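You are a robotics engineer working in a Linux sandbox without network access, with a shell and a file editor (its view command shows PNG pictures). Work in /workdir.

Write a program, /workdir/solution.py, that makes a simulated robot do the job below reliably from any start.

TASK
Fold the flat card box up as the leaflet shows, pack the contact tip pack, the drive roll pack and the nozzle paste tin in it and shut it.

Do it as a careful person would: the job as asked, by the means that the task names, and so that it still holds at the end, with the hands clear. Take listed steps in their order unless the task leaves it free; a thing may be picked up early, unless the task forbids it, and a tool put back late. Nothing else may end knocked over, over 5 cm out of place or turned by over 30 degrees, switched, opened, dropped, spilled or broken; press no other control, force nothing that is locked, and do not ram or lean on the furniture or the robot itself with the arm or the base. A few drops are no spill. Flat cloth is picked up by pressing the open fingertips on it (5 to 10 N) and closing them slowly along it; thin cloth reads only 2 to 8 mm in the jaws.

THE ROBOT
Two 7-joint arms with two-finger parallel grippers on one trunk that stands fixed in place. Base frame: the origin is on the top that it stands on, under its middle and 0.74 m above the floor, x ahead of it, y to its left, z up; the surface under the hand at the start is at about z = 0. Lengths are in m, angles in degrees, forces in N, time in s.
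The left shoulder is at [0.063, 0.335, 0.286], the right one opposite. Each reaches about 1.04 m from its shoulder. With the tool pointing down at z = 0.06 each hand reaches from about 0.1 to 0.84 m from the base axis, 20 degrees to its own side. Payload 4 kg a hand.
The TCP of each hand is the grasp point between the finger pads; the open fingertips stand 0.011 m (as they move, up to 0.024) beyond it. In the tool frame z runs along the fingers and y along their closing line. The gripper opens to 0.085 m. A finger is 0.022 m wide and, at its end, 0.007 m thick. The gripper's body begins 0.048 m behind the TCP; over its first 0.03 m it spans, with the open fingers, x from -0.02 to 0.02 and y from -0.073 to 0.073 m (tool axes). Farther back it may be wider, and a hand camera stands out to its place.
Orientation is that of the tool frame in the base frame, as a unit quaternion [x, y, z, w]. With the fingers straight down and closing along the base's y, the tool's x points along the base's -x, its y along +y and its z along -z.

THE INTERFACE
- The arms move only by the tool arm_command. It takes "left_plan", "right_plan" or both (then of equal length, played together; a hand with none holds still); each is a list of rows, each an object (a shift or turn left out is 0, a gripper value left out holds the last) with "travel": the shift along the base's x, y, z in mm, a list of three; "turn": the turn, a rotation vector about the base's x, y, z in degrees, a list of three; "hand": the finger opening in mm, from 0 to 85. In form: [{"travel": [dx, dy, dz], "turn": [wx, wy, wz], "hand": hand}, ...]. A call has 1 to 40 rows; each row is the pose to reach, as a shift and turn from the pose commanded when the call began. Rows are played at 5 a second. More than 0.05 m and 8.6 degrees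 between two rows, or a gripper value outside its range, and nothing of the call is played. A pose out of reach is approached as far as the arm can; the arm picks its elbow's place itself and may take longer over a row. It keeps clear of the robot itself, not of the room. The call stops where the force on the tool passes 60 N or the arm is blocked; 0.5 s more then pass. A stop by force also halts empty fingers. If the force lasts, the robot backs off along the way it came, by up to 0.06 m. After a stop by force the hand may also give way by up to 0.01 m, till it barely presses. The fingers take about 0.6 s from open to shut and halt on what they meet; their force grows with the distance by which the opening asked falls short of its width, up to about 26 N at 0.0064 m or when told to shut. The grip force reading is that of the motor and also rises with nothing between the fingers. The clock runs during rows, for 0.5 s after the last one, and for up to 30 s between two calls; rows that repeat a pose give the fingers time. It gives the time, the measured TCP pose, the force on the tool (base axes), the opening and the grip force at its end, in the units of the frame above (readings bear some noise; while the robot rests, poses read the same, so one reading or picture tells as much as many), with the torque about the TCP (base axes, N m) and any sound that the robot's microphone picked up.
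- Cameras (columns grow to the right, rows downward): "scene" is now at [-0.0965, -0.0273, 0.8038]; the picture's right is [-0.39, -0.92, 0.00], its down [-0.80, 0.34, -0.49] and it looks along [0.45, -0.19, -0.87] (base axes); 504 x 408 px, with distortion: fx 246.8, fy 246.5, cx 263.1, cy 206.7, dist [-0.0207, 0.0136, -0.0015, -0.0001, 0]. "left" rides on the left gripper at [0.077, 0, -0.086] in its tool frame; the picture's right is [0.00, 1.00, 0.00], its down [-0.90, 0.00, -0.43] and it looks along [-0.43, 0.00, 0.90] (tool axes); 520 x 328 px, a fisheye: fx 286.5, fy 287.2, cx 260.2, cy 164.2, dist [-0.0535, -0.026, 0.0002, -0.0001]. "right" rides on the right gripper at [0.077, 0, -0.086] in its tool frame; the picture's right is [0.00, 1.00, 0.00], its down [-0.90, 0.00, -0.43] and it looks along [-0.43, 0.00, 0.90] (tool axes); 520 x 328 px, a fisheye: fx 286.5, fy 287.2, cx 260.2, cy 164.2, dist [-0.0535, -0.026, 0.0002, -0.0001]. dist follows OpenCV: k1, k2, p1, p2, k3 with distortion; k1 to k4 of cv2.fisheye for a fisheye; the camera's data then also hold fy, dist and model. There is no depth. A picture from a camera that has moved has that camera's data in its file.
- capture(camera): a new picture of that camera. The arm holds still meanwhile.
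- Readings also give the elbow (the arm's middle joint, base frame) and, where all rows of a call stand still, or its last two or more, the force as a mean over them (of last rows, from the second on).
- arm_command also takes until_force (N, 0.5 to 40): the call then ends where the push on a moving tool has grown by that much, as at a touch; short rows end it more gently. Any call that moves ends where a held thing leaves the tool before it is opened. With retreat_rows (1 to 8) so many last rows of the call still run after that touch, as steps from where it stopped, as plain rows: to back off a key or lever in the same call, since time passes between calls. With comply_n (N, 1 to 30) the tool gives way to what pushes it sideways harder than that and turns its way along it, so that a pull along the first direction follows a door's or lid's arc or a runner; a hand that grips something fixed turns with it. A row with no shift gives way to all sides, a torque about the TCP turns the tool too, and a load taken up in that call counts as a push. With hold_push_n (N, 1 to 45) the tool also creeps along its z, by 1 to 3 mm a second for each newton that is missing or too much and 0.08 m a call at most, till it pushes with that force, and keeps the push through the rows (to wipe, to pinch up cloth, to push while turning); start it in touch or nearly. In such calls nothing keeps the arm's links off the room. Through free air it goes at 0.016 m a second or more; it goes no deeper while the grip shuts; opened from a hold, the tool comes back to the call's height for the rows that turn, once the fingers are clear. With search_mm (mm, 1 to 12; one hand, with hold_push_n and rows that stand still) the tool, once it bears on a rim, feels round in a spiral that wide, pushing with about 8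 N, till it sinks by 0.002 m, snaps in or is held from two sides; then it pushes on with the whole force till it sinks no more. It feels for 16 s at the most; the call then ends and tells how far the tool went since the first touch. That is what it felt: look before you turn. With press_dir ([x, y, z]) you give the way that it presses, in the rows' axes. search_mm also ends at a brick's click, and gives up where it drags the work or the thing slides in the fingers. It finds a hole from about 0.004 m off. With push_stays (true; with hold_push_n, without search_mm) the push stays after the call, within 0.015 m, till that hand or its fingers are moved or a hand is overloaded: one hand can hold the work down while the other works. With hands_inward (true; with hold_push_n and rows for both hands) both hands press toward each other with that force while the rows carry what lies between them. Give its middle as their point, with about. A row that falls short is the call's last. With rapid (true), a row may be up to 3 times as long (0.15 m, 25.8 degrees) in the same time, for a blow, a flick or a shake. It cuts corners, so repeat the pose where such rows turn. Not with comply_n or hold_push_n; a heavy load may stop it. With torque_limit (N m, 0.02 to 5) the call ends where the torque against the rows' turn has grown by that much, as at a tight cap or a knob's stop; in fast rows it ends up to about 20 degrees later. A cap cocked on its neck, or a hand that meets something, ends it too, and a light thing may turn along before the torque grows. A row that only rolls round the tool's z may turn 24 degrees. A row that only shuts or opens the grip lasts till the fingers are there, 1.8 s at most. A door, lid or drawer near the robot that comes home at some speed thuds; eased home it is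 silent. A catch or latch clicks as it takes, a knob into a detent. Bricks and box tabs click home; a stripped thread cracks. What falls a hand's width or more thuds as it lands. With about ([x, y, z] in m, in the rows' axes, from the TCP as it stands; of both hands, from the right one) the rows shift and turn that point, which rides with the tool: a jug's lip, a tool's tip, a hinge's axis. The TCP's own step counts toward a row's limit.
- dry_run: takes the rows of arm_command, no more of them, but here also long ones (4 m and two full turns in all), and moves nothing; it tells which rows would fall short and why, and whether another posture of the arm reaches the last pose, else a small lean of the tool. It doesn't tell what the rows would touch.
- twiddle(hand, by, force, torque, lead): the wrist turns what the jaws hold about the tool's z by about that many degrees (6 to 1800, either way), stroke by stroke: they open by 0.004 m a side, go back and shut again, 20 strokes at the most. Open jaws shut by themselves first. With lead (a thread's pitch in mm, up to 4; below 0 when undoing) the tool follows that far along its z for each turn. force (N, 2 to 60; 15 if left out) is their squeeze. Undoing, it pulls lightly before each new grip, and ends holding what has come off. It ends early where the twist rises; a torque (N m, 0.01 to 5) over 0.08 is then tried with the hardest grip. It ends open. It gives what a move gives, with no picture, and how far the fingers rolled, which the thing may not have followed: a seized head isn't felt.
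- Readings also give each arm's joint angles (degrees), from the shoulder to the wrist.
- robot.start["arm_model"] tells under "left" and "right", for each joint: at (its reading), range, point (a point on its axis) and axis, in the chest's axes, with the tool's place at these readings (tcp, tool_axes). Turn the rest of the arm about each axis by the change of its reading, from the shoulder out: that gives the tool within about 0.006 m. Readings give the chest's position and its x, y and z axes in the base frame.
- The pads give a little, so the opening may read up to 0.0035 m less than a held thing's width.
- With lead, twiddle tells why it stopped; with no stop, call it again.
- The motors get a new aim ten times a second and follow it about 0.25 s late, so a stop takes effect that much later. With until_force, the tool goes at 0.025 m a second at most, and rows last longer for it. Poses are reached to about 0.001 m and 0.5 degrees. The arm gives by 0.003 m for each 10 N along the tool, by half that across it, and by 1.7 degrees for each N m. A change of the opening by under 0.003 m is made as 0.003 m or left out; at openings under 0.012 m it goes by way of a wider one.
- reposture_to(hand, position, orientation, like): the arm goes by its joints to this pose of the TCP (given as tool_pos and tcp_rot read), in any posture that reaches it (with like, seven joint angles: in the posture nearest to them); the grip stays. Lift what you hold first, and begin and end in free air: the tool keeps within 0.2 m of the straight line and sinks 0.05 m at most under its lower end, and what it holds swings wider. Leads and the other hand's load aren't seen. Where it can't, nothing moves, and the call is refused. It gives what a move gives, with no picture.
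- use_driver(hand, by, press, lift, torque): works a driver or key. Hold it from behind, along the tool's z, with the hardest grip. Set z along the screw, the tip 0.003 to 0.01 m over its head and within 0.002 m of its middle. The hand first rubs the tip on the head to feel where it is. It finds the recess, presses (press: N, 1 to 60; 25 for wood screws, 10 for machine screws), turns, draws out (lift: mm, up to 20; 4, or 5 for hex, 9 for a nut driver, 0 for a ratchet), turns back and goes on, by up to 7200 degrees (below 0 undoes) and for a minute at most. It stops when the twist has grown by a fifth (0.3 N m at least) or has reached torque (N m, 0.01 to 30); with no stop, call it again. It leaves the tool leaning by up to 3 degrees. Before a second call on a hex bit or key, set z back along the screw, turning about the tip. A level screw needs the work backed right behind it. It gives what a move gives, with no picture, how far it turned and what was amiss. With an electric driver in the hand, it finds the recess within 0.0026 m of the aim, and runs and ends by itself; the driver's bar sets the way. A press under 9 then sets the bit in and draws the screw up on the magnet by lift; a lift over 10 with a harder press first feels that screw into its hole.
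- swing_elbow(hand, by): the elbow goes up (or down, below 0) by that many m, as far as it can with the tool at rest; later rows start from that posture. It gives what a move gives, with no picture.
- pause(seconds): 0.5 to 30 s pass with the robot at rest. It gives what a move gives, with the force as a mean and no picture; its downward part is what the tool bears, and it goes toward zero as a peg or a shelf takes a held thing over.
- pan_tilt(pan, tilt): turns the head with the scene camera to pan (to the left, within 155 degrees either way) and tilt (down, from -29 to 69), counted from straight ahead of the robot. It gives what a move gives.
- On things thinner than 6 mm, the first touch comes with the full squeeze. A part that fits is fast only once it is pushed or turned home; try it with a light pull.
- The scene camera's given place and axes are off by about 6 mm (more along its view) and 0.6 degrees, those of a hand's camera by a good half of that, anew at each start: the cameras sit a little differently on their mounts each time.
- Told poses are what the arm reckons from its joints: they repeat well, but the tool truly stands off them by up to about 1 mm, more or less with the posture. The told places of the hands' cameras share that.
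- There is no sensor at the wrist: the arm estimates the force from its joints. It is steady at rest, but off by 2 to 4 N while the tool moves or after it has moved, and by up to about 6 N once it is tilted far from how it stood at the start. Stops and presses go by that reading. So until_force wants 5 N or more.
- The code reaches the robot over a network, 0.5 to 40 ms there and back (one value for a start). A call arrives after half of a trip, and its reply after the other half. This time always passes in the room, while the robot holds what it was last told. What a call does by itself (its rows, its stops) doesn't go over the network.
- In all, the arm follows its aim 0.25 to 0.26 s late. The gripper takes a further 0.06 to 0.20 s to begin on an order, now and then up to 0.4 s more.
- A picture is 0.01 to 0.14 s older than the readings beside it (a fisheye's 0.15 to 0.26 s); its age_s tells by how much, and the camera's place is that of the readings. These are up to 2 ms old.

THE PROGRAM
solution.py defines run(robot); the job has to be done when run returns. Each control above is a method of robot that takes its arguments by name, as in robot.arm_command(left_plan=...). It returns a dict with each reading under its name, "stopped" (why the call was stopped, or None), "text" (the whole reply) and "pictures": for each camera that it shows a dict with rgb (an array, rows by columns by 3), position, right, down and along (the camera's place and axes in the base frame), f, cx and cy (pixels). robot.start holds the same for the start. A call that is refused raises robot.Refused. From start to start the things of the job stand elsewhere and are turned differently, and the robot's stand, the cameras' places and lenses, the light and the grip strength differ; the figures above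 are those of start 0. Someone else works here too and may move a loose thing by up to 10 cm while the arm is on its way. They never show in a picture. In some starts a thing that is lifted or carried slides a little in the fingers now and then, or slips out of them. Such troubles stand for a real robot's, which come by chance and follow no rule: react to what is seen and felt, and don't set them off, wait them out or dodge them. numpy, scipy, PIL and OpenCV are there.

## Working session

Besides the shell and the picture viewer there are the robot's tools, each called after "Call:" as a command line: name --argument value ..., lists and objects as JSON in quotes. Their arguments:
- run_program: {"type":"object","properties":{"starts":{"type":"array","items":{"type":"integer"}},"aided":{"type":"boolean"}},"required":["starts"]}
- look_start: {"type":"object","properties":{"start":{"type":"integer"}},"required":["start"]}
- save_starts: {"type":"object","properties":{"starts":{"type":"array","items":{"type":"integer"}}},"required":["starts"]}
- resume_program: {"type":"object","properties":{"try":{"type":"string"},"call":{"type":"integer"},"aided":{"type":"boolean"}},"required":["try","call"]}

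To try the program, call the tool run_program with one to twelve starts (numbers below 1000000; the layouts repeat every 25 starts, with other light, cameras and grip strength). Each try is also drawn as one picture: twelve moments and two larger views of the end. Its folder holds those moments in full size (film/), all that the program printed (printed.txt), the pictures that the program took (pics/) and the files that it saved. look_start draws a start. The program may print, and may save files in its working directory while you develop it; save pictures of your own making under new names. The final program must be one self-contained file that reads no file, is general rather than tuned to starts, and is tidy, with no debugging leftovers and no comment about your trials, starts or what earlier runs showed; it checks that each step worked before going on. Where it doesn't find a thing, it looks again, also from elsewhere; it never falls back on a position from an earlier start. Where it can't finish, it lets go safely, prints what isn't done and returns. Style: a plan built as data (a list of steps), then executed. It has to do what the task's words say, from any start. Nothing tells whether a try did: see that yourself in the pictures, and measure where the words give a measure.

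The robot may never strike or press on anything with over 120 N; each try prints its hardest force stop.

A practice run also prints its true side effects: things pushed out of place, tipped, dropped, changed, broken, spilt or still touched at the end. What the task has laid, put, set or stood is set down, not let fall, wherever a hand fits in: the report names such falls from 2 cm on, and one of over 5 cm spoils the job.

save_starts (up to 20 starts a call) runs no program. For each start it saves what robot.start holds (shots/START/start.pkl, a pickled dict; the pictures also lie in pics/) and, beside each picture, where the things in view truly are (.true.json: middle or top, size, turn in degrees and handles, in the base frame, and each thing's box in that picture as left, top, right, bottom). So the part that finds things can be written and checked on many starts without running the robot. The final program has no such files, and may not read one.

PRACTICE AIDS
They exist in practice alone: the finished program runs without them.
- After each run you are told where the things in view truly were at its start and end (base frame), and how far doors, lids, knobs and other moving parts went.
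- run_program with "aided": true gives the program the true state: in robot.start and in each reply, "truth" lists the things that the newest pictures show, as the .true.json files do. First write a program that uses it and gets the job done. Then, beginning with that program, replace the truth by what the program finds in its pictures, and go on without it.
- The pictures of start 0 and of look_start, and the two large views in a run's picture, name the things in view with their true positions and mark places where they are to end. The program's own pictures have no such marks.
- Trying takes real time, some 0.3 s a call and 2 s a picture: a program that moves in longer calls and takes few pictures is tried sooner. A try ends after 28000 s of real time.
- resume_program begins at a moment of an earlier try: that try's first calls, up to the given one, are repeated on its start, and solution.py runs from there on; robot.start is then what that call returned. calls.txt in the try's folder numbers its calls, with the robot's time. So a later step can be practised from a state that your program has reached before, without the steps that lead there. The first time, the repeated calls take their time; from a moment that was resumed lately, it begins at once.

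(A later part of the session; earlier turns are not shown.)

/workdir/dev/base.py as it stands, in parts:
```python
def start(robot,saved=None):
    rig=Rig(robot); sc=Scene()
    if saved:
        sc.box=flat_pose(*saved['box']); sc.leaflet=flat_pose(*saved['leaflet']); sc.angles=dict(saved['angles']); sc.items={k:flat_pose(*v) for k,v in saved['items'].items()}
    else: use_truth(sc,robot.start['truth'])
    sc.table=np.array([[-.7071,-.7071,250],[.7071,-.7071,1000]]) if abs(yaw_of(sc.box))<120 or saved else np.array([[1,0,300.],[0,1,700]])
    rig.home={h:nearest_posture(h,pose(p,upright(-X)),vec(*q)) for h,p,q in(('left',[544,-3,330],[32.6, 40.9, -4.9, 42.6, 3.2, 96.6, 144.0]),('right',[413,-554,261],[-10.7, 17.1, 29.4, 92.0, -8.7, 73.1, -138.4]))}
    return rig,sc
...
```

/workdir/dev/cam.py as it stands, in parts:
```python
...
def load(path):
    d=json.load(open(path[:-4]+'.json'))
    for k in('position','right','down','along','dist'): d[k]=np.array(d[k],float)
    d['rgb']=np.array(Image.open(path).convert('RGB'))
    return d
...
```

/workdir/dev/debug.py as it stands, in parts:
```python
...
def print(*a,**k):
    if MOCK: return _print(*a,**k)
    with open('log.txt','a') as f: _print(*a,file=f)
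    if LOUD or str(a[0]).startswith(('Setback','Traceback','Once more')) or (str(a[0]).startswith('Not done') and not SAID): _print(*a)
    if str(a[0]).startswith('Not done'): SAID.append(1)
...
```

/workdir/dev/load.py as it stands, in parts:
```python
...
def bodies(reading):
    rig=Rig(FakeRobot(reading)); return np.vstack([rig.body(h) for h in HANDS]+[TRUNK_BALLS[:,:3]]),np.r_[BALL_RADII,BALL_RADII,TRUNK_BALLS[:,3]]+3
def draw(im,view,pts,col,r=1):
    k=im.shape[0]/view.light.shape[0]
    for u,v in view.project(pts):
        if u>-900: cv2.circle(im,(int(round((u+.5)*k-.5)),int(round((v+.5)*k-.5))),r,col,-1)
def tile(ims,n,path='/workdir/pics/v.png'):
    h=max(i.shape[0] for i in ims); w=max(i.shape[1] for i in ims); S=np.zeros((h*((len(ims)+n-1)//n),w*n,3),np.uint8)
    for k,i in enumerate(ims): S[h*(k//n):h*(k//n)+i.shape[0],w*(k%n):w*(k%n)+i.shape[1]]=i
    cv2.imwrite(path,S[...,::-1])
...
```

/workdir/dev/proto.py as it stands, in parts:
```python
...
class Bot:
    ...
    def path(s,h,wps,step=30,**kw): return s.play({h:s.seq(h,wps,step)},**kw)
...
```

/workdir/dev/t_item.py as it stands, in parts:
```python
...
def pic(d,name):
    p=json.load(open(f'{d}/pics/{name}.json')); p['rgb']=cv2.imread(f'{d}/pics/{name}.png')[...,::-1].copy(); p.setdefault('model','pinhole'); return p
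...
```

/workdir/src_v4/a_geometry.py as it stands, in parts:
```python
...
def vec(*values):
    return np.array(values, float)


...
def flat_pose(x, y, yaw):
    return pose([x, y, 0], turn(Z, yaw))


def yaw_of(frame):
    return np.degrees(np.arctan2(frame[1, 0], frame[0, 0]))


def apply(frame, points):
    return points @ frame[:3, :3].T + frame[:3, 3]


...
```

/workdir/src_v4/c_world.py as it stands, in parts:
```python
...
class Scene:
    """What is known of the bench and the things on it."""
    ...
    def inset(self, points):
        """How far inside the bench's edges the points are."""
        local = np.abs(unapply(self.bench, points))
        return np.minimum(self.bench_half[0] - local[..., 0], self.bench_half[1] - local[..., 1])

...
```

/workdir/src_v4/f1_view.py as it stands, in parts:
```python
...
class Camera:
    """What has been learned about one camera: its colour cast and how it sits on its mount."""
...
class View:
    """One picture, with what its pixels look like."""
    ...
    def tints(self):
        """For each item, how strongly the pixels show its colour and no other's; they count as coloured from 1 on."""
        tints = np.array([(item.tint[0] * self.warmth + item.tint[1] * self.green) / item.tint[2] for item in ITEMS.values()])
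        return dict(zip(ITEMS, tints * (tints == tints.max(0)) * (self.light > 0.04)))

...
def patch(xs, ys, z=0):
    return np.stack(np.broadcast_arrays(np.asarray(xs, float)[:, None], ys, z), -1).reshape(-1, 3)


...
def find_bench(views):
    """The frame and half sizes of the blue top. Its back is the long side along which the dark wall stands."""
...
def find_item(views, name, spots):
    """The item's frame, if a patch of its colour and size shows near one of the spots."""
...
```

View /workdir/runs/098_start13312/film.png

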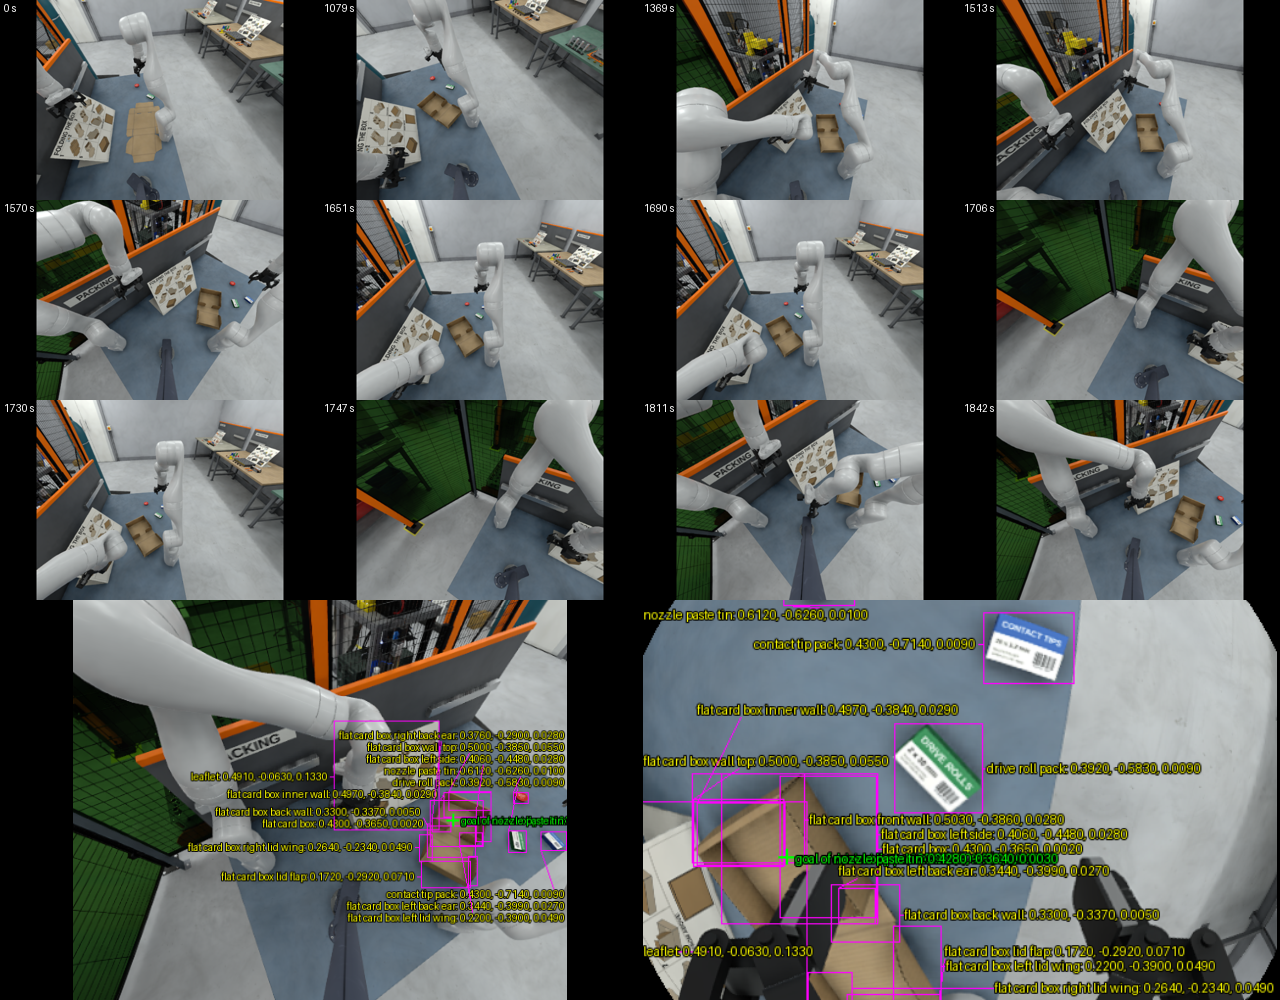

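```bash
cd /workdir; ls runs/098_start13312/pics | tail -90 | tr '\n' ' '; cat src/f1_view.py
```

```text
829_scene.json 829_scene.png 836_left.json 836_left.png 837_scene.json 837_scene.png 846_right.json 846_right.png 847_scene.json 847_scene.png 854_right.json 854_right.png 855_scene.json 855_scene.png 860_scene.json 860_scene.png 863_scene.json 863_scene.png 866_scene.json 866_scene.png 869_scene.json 869_scene.png 872_scene.json 872_scene.png 877_left.json 877_left.png 878_scene.json 878_scene.png 883_right.json 883_right.png 884_scene.json 884_scene.png 889_right.json 889_right.png 890_scene.json 890_scene.png 896_right.json 896_right.png 897_scene.json 897_scene.png 902_right.json 902_right.png 903_scene.json 903_scene.png 913_right.json 913_right.png 914_scene.json 914_scene.png 919_right.json 919_right.png 920_scene.json 920_scene.png 928_scene.json 928_scene.png 931_scene.json 931_scene.png 934_scene.json 934_scene.png 937_scene.json 937_scene.png 940_scene.json 940_scene.png 950_right.json 950_right.png 951_scene.json 951_scene.png 965_right.json 965_right.png 966_scene.json 966_scene.png 971_right.json 971_right.png 972_scene.json 972_scene.png 978_right.json 978_right.png 979_scene.json 979_scene.png 984_right.json 984_right.png 985_scene.json 985_scene.png 990_right.json 990_right.png 991_scene.json 991_scene.png 996_right.json 996_right.png 997_scene.json 997_scene.png # ---------------------------------------------------------------- pictures

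TABLE_WARMTH, CARD_WARMTH = -0.235, 0.43     # log of red over blue, against neutral grey
WARMTH_BINS = np.linspace(-1, 1, 201)


class Camera:
    """What has been learned about one camera: its colour cast and how it sits on its mount."""

    def __init__(self, columns):
        self.columns, self.mount, self.votes = columns, np.eye(4), np.zeros(len(WARMTH_BINS) - 1)

    def cast(self, warmths):
        """The warmth of neutral grey, told from where grey, table and card cluster in all pictures so far."""
        self.votes += np.histogram(warmths, WARMTH_BINS)[0]
        votes, casts = np.sqrt(ndimage.gaussian_filter1d(self.votes, 2)), np.arange(-0.16, 0.27, 0.005)
        fit = sum(np.interp(casts + known, WARMTH_BINS[1:] - 0.005, votes) for known in (TABLE_WARMTH, 0, CARD_WARMTH))
        return casts[fit.argmax()]


class View:
    """One picture, with what its pixels look like."""

    def __init__(self, camera, picture, scene, balls, radii):
        self.camera, self.lens, self.scene, self.trim = camera, picture, scene, np.eye(4)
        self.told = pose(1000 * np.array(picture["position"]), np.column_stack([picture[k] for k in ("right", "down", "along")]))
        self.rgb = np.asarray(picture["rgb"], np.float32)
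        red, green, blue = np.moveaxis(np.log(cv2.GaussianBlur(self.rgb, (0, 0), 0.7) + 2), -1, 0)
        self.shade, self.light = green, np.exp(green) / np.percentile(np.exp(green), 85)
        cast = camera.cast((red - blue)[self.light > 0.4])
        self.warmth, self.green = red - blue - cast, green - (red + blue) / 2
        self.table = (np.abs(self.warmth + 0.3) < 0.15) & (np.abs(self.green) < 0.07) & (self.light > 0.25)
        self.card = (self.warmth > 0.24) & (self.warmth < 1.2) & (np.abs(self.green - 0.07) < 0.12) & (self.light > 0.1)
        self.hidden = self.covered(self.ball_rims(balls, radii))
        self.shown = 1 - self.hidden.astype(np.float32)
        self.kind = (self.card.astype(np.float32) - self.table) * self.shown

    @property
    def frame(self):
        return self.told @ self.camera.mount @ self.trim

    def leaflet_pixels(self):
        corners = np.vstack([LEAFLET_FACE, LEAFLET_FACE[:2] * vec(1, -1, 1)]) * 1.03
        return self.covered([apply(self.scene.leaflet, np.vstack([np.linspace(a, b, 12) for a, b in product(corners, corners)]))])

    def blind_pixels(self):
        """Where the robot or the leaflet hides the bench."""
        return self.hidden | self.leaflet_pixels()

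    @cached_property
    def backdrop(self):
        """Like kind, but without the card that the leaflet's drawings show."""
        return np.where(self.leaflet_pixels() & self.card, 0, self.kind)

    @cached_property
    def tints(self):
        """For each item, how strongly the pixels show its colour and no other's; they count as coloured from 1 on."""
        tints = np.array([(item.tint[0] * self.warmth + item.tint[1] * self.green) / item.tint[2] for item in ITEMS.values()])
        return dict(zip(ITEMS, tints * (tints == tints.max(0)) * (self.light > 0.04)))

    def project(self, points):
        """Pixels for points in the base frame; far off the picture for points that are out of view."""
        x, y, z = np.moveaxis(unapply(self.frame, points), -1, 0)
        lens, k, off_axis = self.lens, self.lens["dist"], np.hypot(x, y) + 1e-9
        angle = np.arctan2(off_axis, z)
        if lens["model"] == "fisheye":
            square = angle * angle
            scale = angle * (1 + square * (k[0] + square * (k[1] + square * (k[2] + square * k[3])))) / off_axis
            u, v = x * scale, y * scale
        else:
            x, y = x / np.maximum(z, 1), y / np.maximum(z, 1)
            square = x * x + y * y
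            scale = 1 + square * (k[0] + square * (k[1] + square * k[4]))
            u = x * scale + 2 * k[2] * x * y + k[3] * (square + 2 * x * x)
            v = y * scale + 2 * k[3] * x * y + k[2] * (square + 2 * y * y)
        return np.stack([np.where(angle < 1.02, lens["cx"] + lens["f"] * u, -999), lens["cy"] + lens["fy"] * v], -1)

    @staticmethod
    def read(image, pixels, outside=0):
        return ndimage.map_coordinates(np.asarray(image, np.float32), [pixels[..., 1], pixels[..., 0]], order=1, cval=outside)

    def at(self, image, points, outside=0):
        return self.read(image, self.project(points), outside)

    def ball_rims(self, balls, radii):
        far = norm(balls - self.frame[:3, 3]) > radii + 25
        balls, radii = balls[far], radii[far]
        sight = unit(balls - self.frame[:3, 3])
        across = unit(np.cross(sight, self.frame[:3, 0] + 0.01))
        cosine, sine = cos_sin(np.arange(0, 360, 20)[:, None, None])
        return np.swapaxes(balls + radii[:, None] * (cosine * across + sine * np.cross(sight, across)), 0, 1)

    def covered(self, clouds):
        """The pixels inside the outlines of some clouds of points."""
        mask = np.zeros(self.light.shape, np.uint8)
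        for cloud in clouds:
            pixels = self.project(cloud)
            pixels = pixels[pixels[:, 0] > -999].round().astype(np.int32)
            if len(pixels) > 2:
                cv2.fillConvexPoly(mask, cv2.convexHull(pixels), 1)
        return mask > 0


def seek(views, evidence, points, weights, origin, reach, swing):
    """The frame near the origin where weighted points gather most evidence, and the mean that they gather there."""
    size = norm(points).max()
    step = max(min(max(reach) / 4, size / 10), max(reach) / 20)
    spin = min(np.degrees(step / size) * 1.7, 12)
    evidence = [np.asarray(image, np.float32) for image in evidence]
    xs, ys, yaws = [np.arange(-(limit // pitch), limit // pitch + 1) * pitch
                    for limit, pitch in zip((*reach, swing), (step, step, spin))]
    while True:
        frames = grid_frames(origin, xs, ys, yaws).reshape(-1, 4, 4)
        scores = np.concatenate([sum(view.at(image, placed(part, points)) for view, image in zip(views, evidence)) @ weights
                                 for part in np.array_split(frames, len(frames) // 2000 + 1)])
        origin = frames[scores.argmax()]
        if step < 1.2:
            return origin, scores.max() / np.abs(weights).sum()
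        step, spin = step / 2, spin / 2
        xs = ys = np.arange(-3, 4) * step
        yaws = np.arange(-3, 4) * spin if swing else [0]


def patch(xs, ys, z=0):
    return np.stack(np.broadcast_arrays(np.asarray(xs, float)[:, None], ys, z), -1).reshape(-1, 3)


def bench_points(scene, pitch, z=0):
    return apply(scene.bench, patch(*[np.arange(-half, half, pitch) for half in scene.bench_half], z))


def find_bench(views):
    """The frame and half sizes of the blue top. Its back is the long side along which the dark wall stands."""
    steps = np.arange(-1300, 1300, 6)
    points = patch(steps, steps)
    votes = sum(view.at((2 * (view.table & (view.warmth < -0.17)) - 1) * ~view.hidden, points) for view in views)
    labels = ndimage.label(ndimage.binary_opening(votes.reshape(len(steps), -1) > 0.3, np.ones((7, 7))))[0].ravel()
    points = points[(labels > 0) & (np.bincount(labels)[labels] > 700)]
    if not len(points):
        raise Trouble("the bench is not in sight")

    def extent(yaw):
        return np.percentile(unapply(flat_pose(0, 0, yaw), points)[:, :2], (0.3, 99.7), axis=0) + vec(-4, 4)[:, None]

    yaw = min(np.arange(0, 90, 0.5), key=lambda yaw: np.diff(extent(yaw), axis=0).prod())
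    yaw += 90 * np.diff(extent(yaw), axis=0).argmax()
    low, high = extent(yaw)
    middle, half = flat_pose(0, 0, yaw) @ flat_pose(*(low + high) / 2, 0), (high - low) / 2
    beyond = patch(np.linspace(-half[0], half[0], 40), half[1] + vec(30, 60))
    return min((middle, middle @ flat_pose(0, 0, 180)), key=lambda frame: np.nanmedian(
        [view.at(view.light, apply(frame, beyond), np.nan) for view in views])), half


def leaflet_points(xs, shares):
    """Points of the leaflet's face, by how far up it they are."""
    return np.vstack([patch(xs, LEAFLET_FACE[0, 1:2] + share * (LEAFLET_FACE[2, 1] - LEAFLET_FACE[0, 1]), share * LEAFLET_FACE[2, 2])
                      for share in shares])


def find_leaflet(views, origin, reach, swing):
    """Fits the leaning board to the cream pixels, with bare table before it and beside it."""
    evidence = []
    for view in views:
        cream = np.clip((cv2.GaussianBlur(view.warmth, (0, 0), 1) - 0.02) / 0.03, -0.3, 1) * np.where(view.card, 0.3, 1)
        evidence.append(np.where(view.table | (view.light < 0.45), -1, cream) * ~view.hidden)
    across = np.linspace(-204, 204, 9)
    inside = np.vstack([leaflet_points(across, (0.02, 0.25, 0.5, 0.75, 0.98)), patch(across[[0, -1]], vec(0, 85))])
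    outside = np.vstack([leaflet_points((-217, 217), np.linspace(0, 1, 7)), patch(across, vec(-104))])
    weights = np.r_[np.ones(len(inside)), -np.ones(len(outside))]
    return seek(views, evidence, np.vstack([inside, outside]), weights, origin, reach, swing)[0]


def face_points(angles, spacing):
    """Points spread over the faces of all panels, in the box frame."""
    frames, grid = panel_frames(angles), patch(np.arange(-6, 7) * spacing, np.arange(-186, 318, spacing), CARD / 2)
    inside = (PANEL_PLANES[..., :3] @ grid.T - PANEL_PLANES[..., 3:]).max(1) < -0.5
    return np.vstack([apply(frames[name], grid[chosen]) for name, chosen in zip(PANELS, inside)])


def find_box(views, scene):
    """For each quarter turn of the box in its present shape, the place where it covers most card and least table."""
    evidence = [(view.card - 2.0 * view.table) * ~view.blind_pixels() for view in views]
    spots, points = bench_points(scene, 12), face_points(scene.angles, 22)
    card = spots[np.any([view.at(image, spots) > 0.5 for view, image in zip(views, evidence)], 0)]
    if len(card) < 30:
        raise Trouble("the box is not in sight")
    middle = pose(points.mean(0) * vec(1, 1, 0))
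    origins = [flat_pose(*np.median(card, 0)[:2], yaw) for yaw in range(0, 360, 90)]
    return [seek(views, evidence, unapply(middle, points), np.ones(len(points)), origin, (130, 130), 45)[0] @ np.linalg.inv(middle)
            for origin in origins]


def item_points(item, grow, z):
    """Points round an item, so far outside its outline."""
    half = item.size[:2] / 2 + grow
    if item.round:
        return np.column_stack([*(half[:, None] * cos_sin(np.arange(0, 360, 20))), np.full(18, z)])
    shares = np.linspace(-1, 1, 5)
    return np.vstack([patch(half[0] * shares, half[1] * vec(-1, 1), z), patch(half[0] * vec(-1, 1), half[1] * shares[1:-1], z)])


def find_item(views, name, spots):
    """The item's frame, if a patch of its colour and size shows near one of the spots."""
    item = ITEMS[name]
    blind = [view.blind_pixels() for view in views]
    colours = [(view.tints[name] > 1) & ~mask for view, mask in zip(views, blind)]
    votes = sum(view.at(ndimage.uniform_filter(colour * 1.0, 5), spots) for view, colour in zip(views, colours))
    if votes.max() < 0.15:
        return None
    start = np.median(spots[(norm(spots - spots[votes.argmax()]) < 50) & (votes > 0.3 * votes.max())], 0)
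    ranges = vec(*[norm(view.frame[:3, 3] - start) / (view.at(~mask, start[None])[0] + 0.01) for view, mask in zip(views, blind)])
    near, evidence = [k for k in ranges.argsort()[:2] if ranges[k] < 1.5 * ranges.min()], []
    for k in near:
        foreign = views[k].table | views[k].card | (sum(views[k].tints.values()) > 1)
        evidence.append(ndimage.gaussian_filter(np.select([colours[k], foreign], [1, -1], 0.7), 1.2) * ~blind[k])
    inside = np.vstack([item_points(item, grow, z)
                        for grow, z in ((-2, item.size[2]), (-9, item.size[2]), (-2, item.bright_from + 2))])
    outside = np.vstack([item_points(item, 3, z) for z in (item.bright_from, item.size[2])])
    weights = np.r_[np.ones(len(inside)), np.full(len(outside), -0.5)]
    frame, score = seek([views[k] for k in near], evidence, np.vstack([inside, outside]), weights,
                        pose(start * vec(1, 1, 0)), (28, 28), 90 * (not item.round))
    return frame if score > 0.15 * len(near) else None
```

```bash
cd /workdir && cat dev/t_item.py | head -60; cat dev/r.py; grep -n "capture" runs/098_start13312/calls.txt | awk '$2>900 && $2<1100' | head -30; ls runs/098_start13312/pics | grep -E "^(6[0-9][0-9])_(right|left).png" | tr '\n' ' '
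```

```text
import sys; sys.path.insert(0,'/workdir/dev')
from load import *
import os
def pic(d,name):
    p=json.load(open(f'{d}/pics/{name}.json')); p['rgb']=cv2.imread(f'{d}/pics/{name}.png')[...,::-1].copy(); p.setdefault('model','pinhole'); return p
if __name__=='__main__':
    d='runs/095_start2026'; names=sorted(f[:-4] for f in os.listdir(d+'/pics') if f.endswith('png'))
    sc=Scene(); cams={k:Camera(None) for k in('left','right','scene')}
    sc.leaflet=flat_pose(-900,900,0)
    none=(np.zeros((1,3))+1e4,np.ones(1))
    for n in names[:60]: View(cams[n.split('_')[1]],pic(d,n),sc,*none)
    spots=patch(np.arange(0,600,8),np.arange(100,700,8),14)
    for a in ['602_right','608_left','614_right','620_left']:
        b=f'{int(a[:3])+1}_scene'
        vs=[View(cams[n.split('_')[1]],pic(d,n),sc,*none) for n in (a,b)]
        for sel in ([0,1],[0],[1]):
            f=find_item([vs[k] for k in sel],'contact tip pack',spots); print(a,sel,None if f is None else (f[:2,3],round(yaw_of(f))))
    ims=[]
    for a in ['602_right','608_left']:
        v=View(cams[a.split('_')[1]],pic(d,a),sc,*none); col=item_tint(v,'contact tip pack')>1
        im=v.rgb.astype(np.uint8)//2; im[v.table]=(0,90,90); im[v.card]=(120,80,0); im[col]=(0,0,255); ims.append(cv2.resize(im,None,fx=1.5,fy=1.5))
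        print(np.median(v.warmth[v.table]))
    tile(ims,2)
def _run(robot):
    global RIG
    cell,plan=restore(robot,FOLDER); RIG=cell.rig
    execute(cell,plan[:STAGES])
FOLDER,STAGES='079_start116',1
561:561 911.7 s capture
562:562 911.8 s capture
563:563 911.8 s capture
569:569 920.1 s capture
570:570 920.1 s capture
574:574 925.4 s capture
575:575 925.4 s capture
581:581 936.5 s capture
584:584 939.5 s capture
587:587 942.4 s capture
590:590 945.3 s capture
593:593 948.3 s capture
598:598 955.8 s capture
599:599 955.9 s capture
604:604 964.7 s capture
605:605 964.8 s capture
610:610 972.4 s capture
611:611 972.4 s capture
617:617 985.5 s capture
618:618 985.5 s capture
624:624 998.3 s capture
625:625 998.3 s capture
635:635 1023.5 s capture
636:636 1023.5 s capture
641:641 1032.1 s capture
642:642 1032.1 s capture
651:651 1055.7 s capture
652:652 1055.8 s capture
659:659 1066.7 s capture
660:660 1066.7 s capture
604_right.png 628_left.png 634_right.png 640_right.png 647_right.png 654_right.png 665_right.png 671_right.png 681_left.png 689_right.png 
```

```bash
cd /workdir && ls runs/098_start13312/pics | grep png | sort -n | sed -n '145,185p' | tr '\n' ' '; sed -n 555,582p runs/098_start13312/calls.txt | tr '\n' ';'; cat dev/load.py
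```

```text
623_scene.png 628_left.png 629_scene.png 634_right.png 635_scene.png 640_right.png 641_scene.png 647_right.png 648_scene.png 654_right.png 655_scene.png 665_right.png 666_scene.png 671_right.png 672_scene.png 681_left.png 682_scene.png 689_right.png 690_scene.png 695_scene.png 698_scene.png 701_scene.png 704_scene.png 707_scene.png 712_left.png 713_scene.png 718_right.png 719_scene.png 724_right.png 725_scene.png 734_right.png 735_scene.png 741_right.png 742_scene.png 751_left.png 752_scene.png 757_right.png 758_scene.png 762_right.png 763_scene.png 768_scene.png 555 900.4 s arm_command;556 901.1 s arm_command;557 906.6 s pause;558 908.5 s arm_command;559 910.6 s arm_command;560 911.7 s pause;561 911.7 s capture;562 911.8 s capture;563 911.8 s capture;564 914.1 s reposture_to;565 916.5 s reposture_to;566 917.8 s arm_command;567 919.0 s pan_tilt;568 920.1 s pause;569 920.1 s capture;570 920.1 s capture;571 923.2 s reposture_to;572 924.3 s arm_command;573 925.3 s pause;574 925.4 s capture;575 925.4 s capture;576 927.6 s arm_command;577 931.2 s reposture_to;578 933.4 s reposture_to;579 935.5 s pan_tilt;580 936.5 s pause;581 936.5 s capture;582 938.4 s pan_tilt;import sys,types,glob,pickle,json,time,numpy as np,cv2
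sys.path.insert(0,'/workdir/dev')
M=types.ModuleType('sol'); sys.modules['sol']=M
for f in sorted(glob.glob('/workdir/src/*.py'))+['/workdir/dev/debug.py']: exec(compile(open(f).read(),f,'exec'),M.__dict__)
M.MOCK='/tmp/x'
globals().update({k:v for k,v in M.__dict__.items() if not k.startswith('__')})
def records(d):
    out=[]
    with open(d+'/looks.pkl','rb') as f:
        while True:
            try: r=pickle.load(f)
            except Exception: return out
            r['pic']['rgb']=cv2.imdecode(r['pic']['rgb'],1); out.append(r)
class FakeRobot:
    def __init__(s,reading): s.start=reading
def bodies(reading):
    rig=Rig(FakeRobot(reading)); return np.vstack([rig.body(h) for h in HANDS]+[TRUNK_BALLS[:,:3]]),np.r_[BALL_RADII,BALL_RADII,TRUNK_BALLS[:,3]]+3
def draw(im,view,pts,col,r=1):
    k=im.shape[0]/view.light.shape[0]
    for u,v in view.project(pts):
        if u>-900: cv2.circle(im,(int(round((u+.5)*k-.5)),int(round((v+.5)*k-.5))),r,col,-1)
def tile(ims,n,path='/workdir/pics/v.png'):
    h=max(i.shape[0] for i in ims); w=max(i.shape[1] for i in ims); S=np.zeros((h*((len(ims)+n-1)//n),w*n,3),np.uint8)
    for k,i in enumerate(ims): S[h*(k//n):h*(k//n)+i.shape[0],w*(k%n):w*(k%n)+i.shape[1]]=i
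    cv2.imwrite(path,S[...,::-1])
def states(p):
    out=[]
    with open(p,'rb') as f:
        while True:
            try: out.append(pickle.load(f))
            except Exception: return out
def plan_view(sc,boxes=(),dots=None,k=.4):
    im=np.full((int(1700*k),int(1500*k),3),255,np.uint8); P=lambda p:np.column_stack([(p[:,0]+600)*k,(850-p[:,1])*k]).astype(np.int32)
    sq=np.array([(-1,-1,0),(1,-1,0),(1,1,0),(-1,1,0)],float)
    cv2.fillPoly(im,[P(apply(sc.bench,sq*[*sc.bench_half,0]))],(200,215,235)); cv2.fillPoly(im,[P(apply(sc.leaflet,sq*[210,96.5,0]))],(220,220,160))
    if dots is not None:
        for p in P(dots): cv2.circle(im,tuple(map(int,p)),1,(0,150,0),-1)
    for p in [vec(0,0,0),*SHOULDER.values()]: cv2.circle(im,tuple(map(int,P(p[None])[0])),int(54*k),(90,90,90),-1)
    for n,f in sc.items.items(): cv2.fillPoly(im,[P(apply(f,sq*ITEMS[n].size/2))],(200,0,200))
    for i,b in enumerate([sc.box,*boxes]):
        F=panel_frames(sc.angles)
        for n,p in PANELS.items(): cv2.polylines(im,[P(apply(b@F[n],p.outline))],True,(160,90,0) if i==0 else (255,0,0),1)
    return im
```

```bash
cd /workdir && export OMP_NUM_THREADS=1 && cat > dev/t_item2.py <<'E'
import sys; sys.path.insert(0,'/workdir/dev')
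from t_item import *
d='runs/098_start13312'; names=sorted((f[:-4] for f in os.listdir(d+'/pics') if f.endswith('png')),key=lambda n:int(n.split('_')[0]))
sc=Scene(); cams={k:Camera(None) for k in('left','right','scene')}
sc.leaflet=flat_pose(-900,900,0)
none=(np.zeros((1,3))+1e4,np.ones(1))
V={}
for n in names:
    if int(n.split('_')[0])>600: break
    v=View(cams[n.split('_')[1]],pic(d,n),sc,*none)
    if int(n.split('_')[0])>560 or int(n.split('_')[0])<20: V[n]=v
print(list(V))
b,h=find_bench([V[n] for n in list(V) if int(n.split('_')[0])<20 and 'scene' in n][-5:]); sc.bench,sc.bench_half=b,h; print(b[:2,3],yaw_of(b),h,sc.inset(vec(430,-714,0)))
spots=patch(np.arange(200,700,8),np.arange(-800,-400,8),14)
ims=[]
for a in [n for n in V if 'right' in n and int(n.split('_')[0])>563][:2]:
    b=f'{int(a[:3])+1}_scene'
    for sel in ([a,b],[a],[b]):
        f=find_item([V[k] for k in sel],'contact tip pack',spots); print(sel,None if f is None else (f[:2,3],round(yaw_of(f))))
    for k in (a,b):
        v=V[k]; ims.append(v.rgb.astype(np.uint8))
        im=v.rgb.astype(np.uint8)//2; im[v.table]=(0,90,90); im[v.card]=(120,80,0); im[v.tints['contact tip pack']>1]=(0,0,255); ims.append(im)
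        print(k,np.median(v.warmth[v.table]))
tile(ims[:6],2)
E
python3 dev/t_item2.py
```

```text
['000_scene', '000_left', '000_right', '003_scene', '006_scene', '009_scene', '012_scene', '015_scene', '561_scene', '578_left', '579_right', '580_scene', '591_left', '592_right', '593_scene', '599_right', '600_scene']
[ 347.9 -216.9] -41.00000000000001 [703.6 320.4] -0.9374964125755127
['579_right', '580_scene'] None
['579_right'] None
['580_scene'] None
579_right -0.25102409362792977
580_scene -0.24530254364013684
['592_right', '593_scene'] None
['592_right'] None
['593_scene'] None
592_right -0.24430426597595226
593_scene -0.24483381271362317
```

View /workdir/pics/v.png

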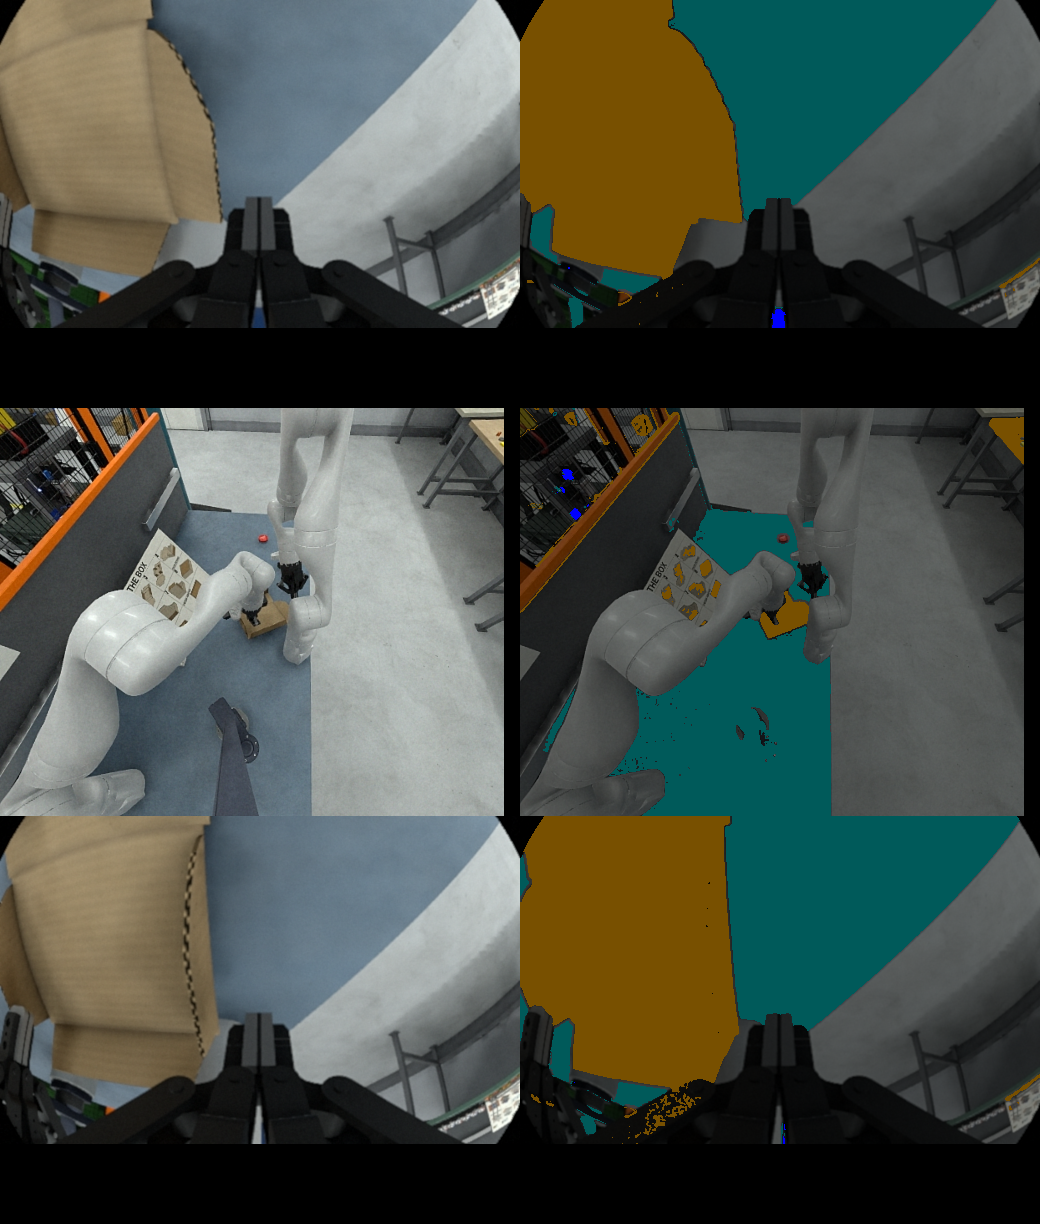

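```bash
cd /workdir && export OMP_NUM_THREADS=1 && cat > dev/t_item2.py <<'E'
import sys; sys.path.insert(0,'/workdir/dev')
from t_item import *
d='runs/098_start13312'; names=sorted((f[:-4] for f in os.listdir(d+'/pics') if f.endswith('png')),key=lambda n:int(n.split('_')[0]))
sc=Scene(); cams={k:Camera(None) for k in('left','right','scene')}
sc.leaflet=flat_pose(-900,900,0)
none=(np.zeros((1,3))+1e4,np.ones(1)); st=pickle.load(open('shots/12/start.pkl','rb')); arms=bodies(st)
V={}
for n in names[3:]:
    k=int(n.split('_')[0])
    if k>640: break
    v=View(cams[n.split('_')[1]],pic(d,n),sc,*(arms if k<20 else none))
    if k>600 or k<20: V[n]=v
print(list(V))
P=list(V.values())[:5]
b,h=find_bench(P); sc.bench,sc.bench_half=b,h; print(b[:2,3],yaw_of(b),h,sc.inset(vec(430,-714,0)))
ims=[]
sq=np.vstack([np.linspace(a,c,80) for a,c in (((-1,-1,0),(1,-1,0)),((1,-1,0),(1,1,0)),((1,1,0),(-1,1,0)),((-1,1,0),(-1,-1,0)))])
for v in P[:3]:
    im=v.rgb.astype(np.uint8).copy(); im[v.hidden]//=2; draw(im,v,apply(b,sq*[*h,0]),(255,0,0)); ims.append(im)
spots=patch(np.arange(200,700,8),np.arange(-800,-400,8),14)
for a in [n for n in V if 'right' in n][:3]:
    bb=f'{int(a[:3])+1}_scene'
    for sel in ([a,bb],[a],[bb]):
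        f=find_item([V[k] for k in sel],'contact tip pack',spots); print(sel,None if f is None else (f[:2,3],round(yaw_of(f))))
    v=V[a]; im=v.rgb.astype(np.uint8).copy(); draw(im,v,apply(b,sq*[*h,0]),(255,0,0)); ims.append(im)
tile(ims[:6],3)
E
python3 dev/t_item2.py
```

```text
['003_scene', '006_scene', '009_scene', '012_scene', '015_scene', '604_right', '605_scene', '611_scene', '614_scene', '617_scene', '620_scene', '623_scene', '628_left', '629_scene', '634_right', '635_scene', '640_right']
[ 347.9 -216.9] -41.00000000000001 [703.7 320.4] -0.910267713754763
['604_right', '605_scene'] (array([ 428.4, -710.3]), 34)
['604_right'] (array([ 428.4, -710.3]), 34)
['605_scene'] None
['634_right', '635_scene'] None
['634_right'] None
['635_scene'] NoneTraceback (most recent call last):
  File "/workdir/dev/t_item2.py", line 24, in <module>
    f=find_item([V[k] for k in sel],'contact tip pack',spots); print(sel,None if f is None else (f[:2,3],round(yaw_of(f))))
                 ~^^^
KeyError: '641_scene'
```

View /workdir/pics/v.png

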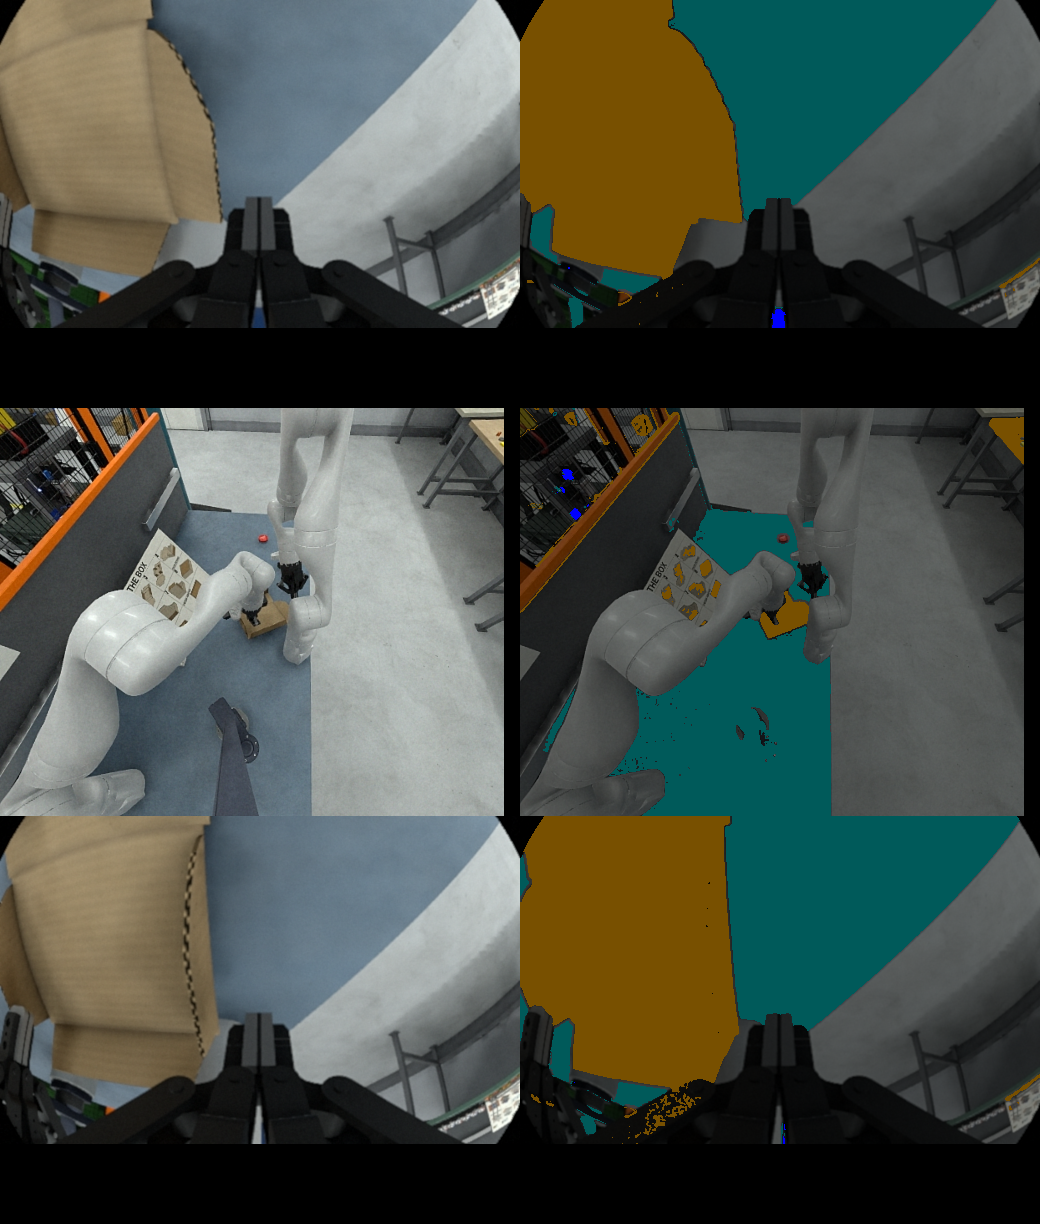

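```bash
cd /workdir && export OMP_NUM_THREADS=1 && sed -i 's/if k>640: break/if k>641: break/' dev/t_item2.py && python3 dev/t_item2.py
```

```text
['003_scene', '006_scene', '009_scene', '012_scene', '015_scene', '604_right', '605_scene', '611_scene', '614_scene', '617_scene', '620_scene', '623_scene', '628_left', '629_scene', '634_right', '635_scene', '640_right', '641_scene']
[ 347.9 -216.9] -41.00000000000001 [703.7 320.4] -0.910267713754763
['604_right', '605_scene'] (array([ 428.4, -710.3]), 34)
['604_right'] (array([ 428.4, -710.3]), 34)
['605_scene'] None
['634_right', '635_scene'] None
['634_right'] None
['635_scene'] None
['640_right', '641_scene'] (array([ 368.3, -732.3]), -51)
['640_right'] None
['641_scene'] (array([ 368.3, -732.3]), -51)
```

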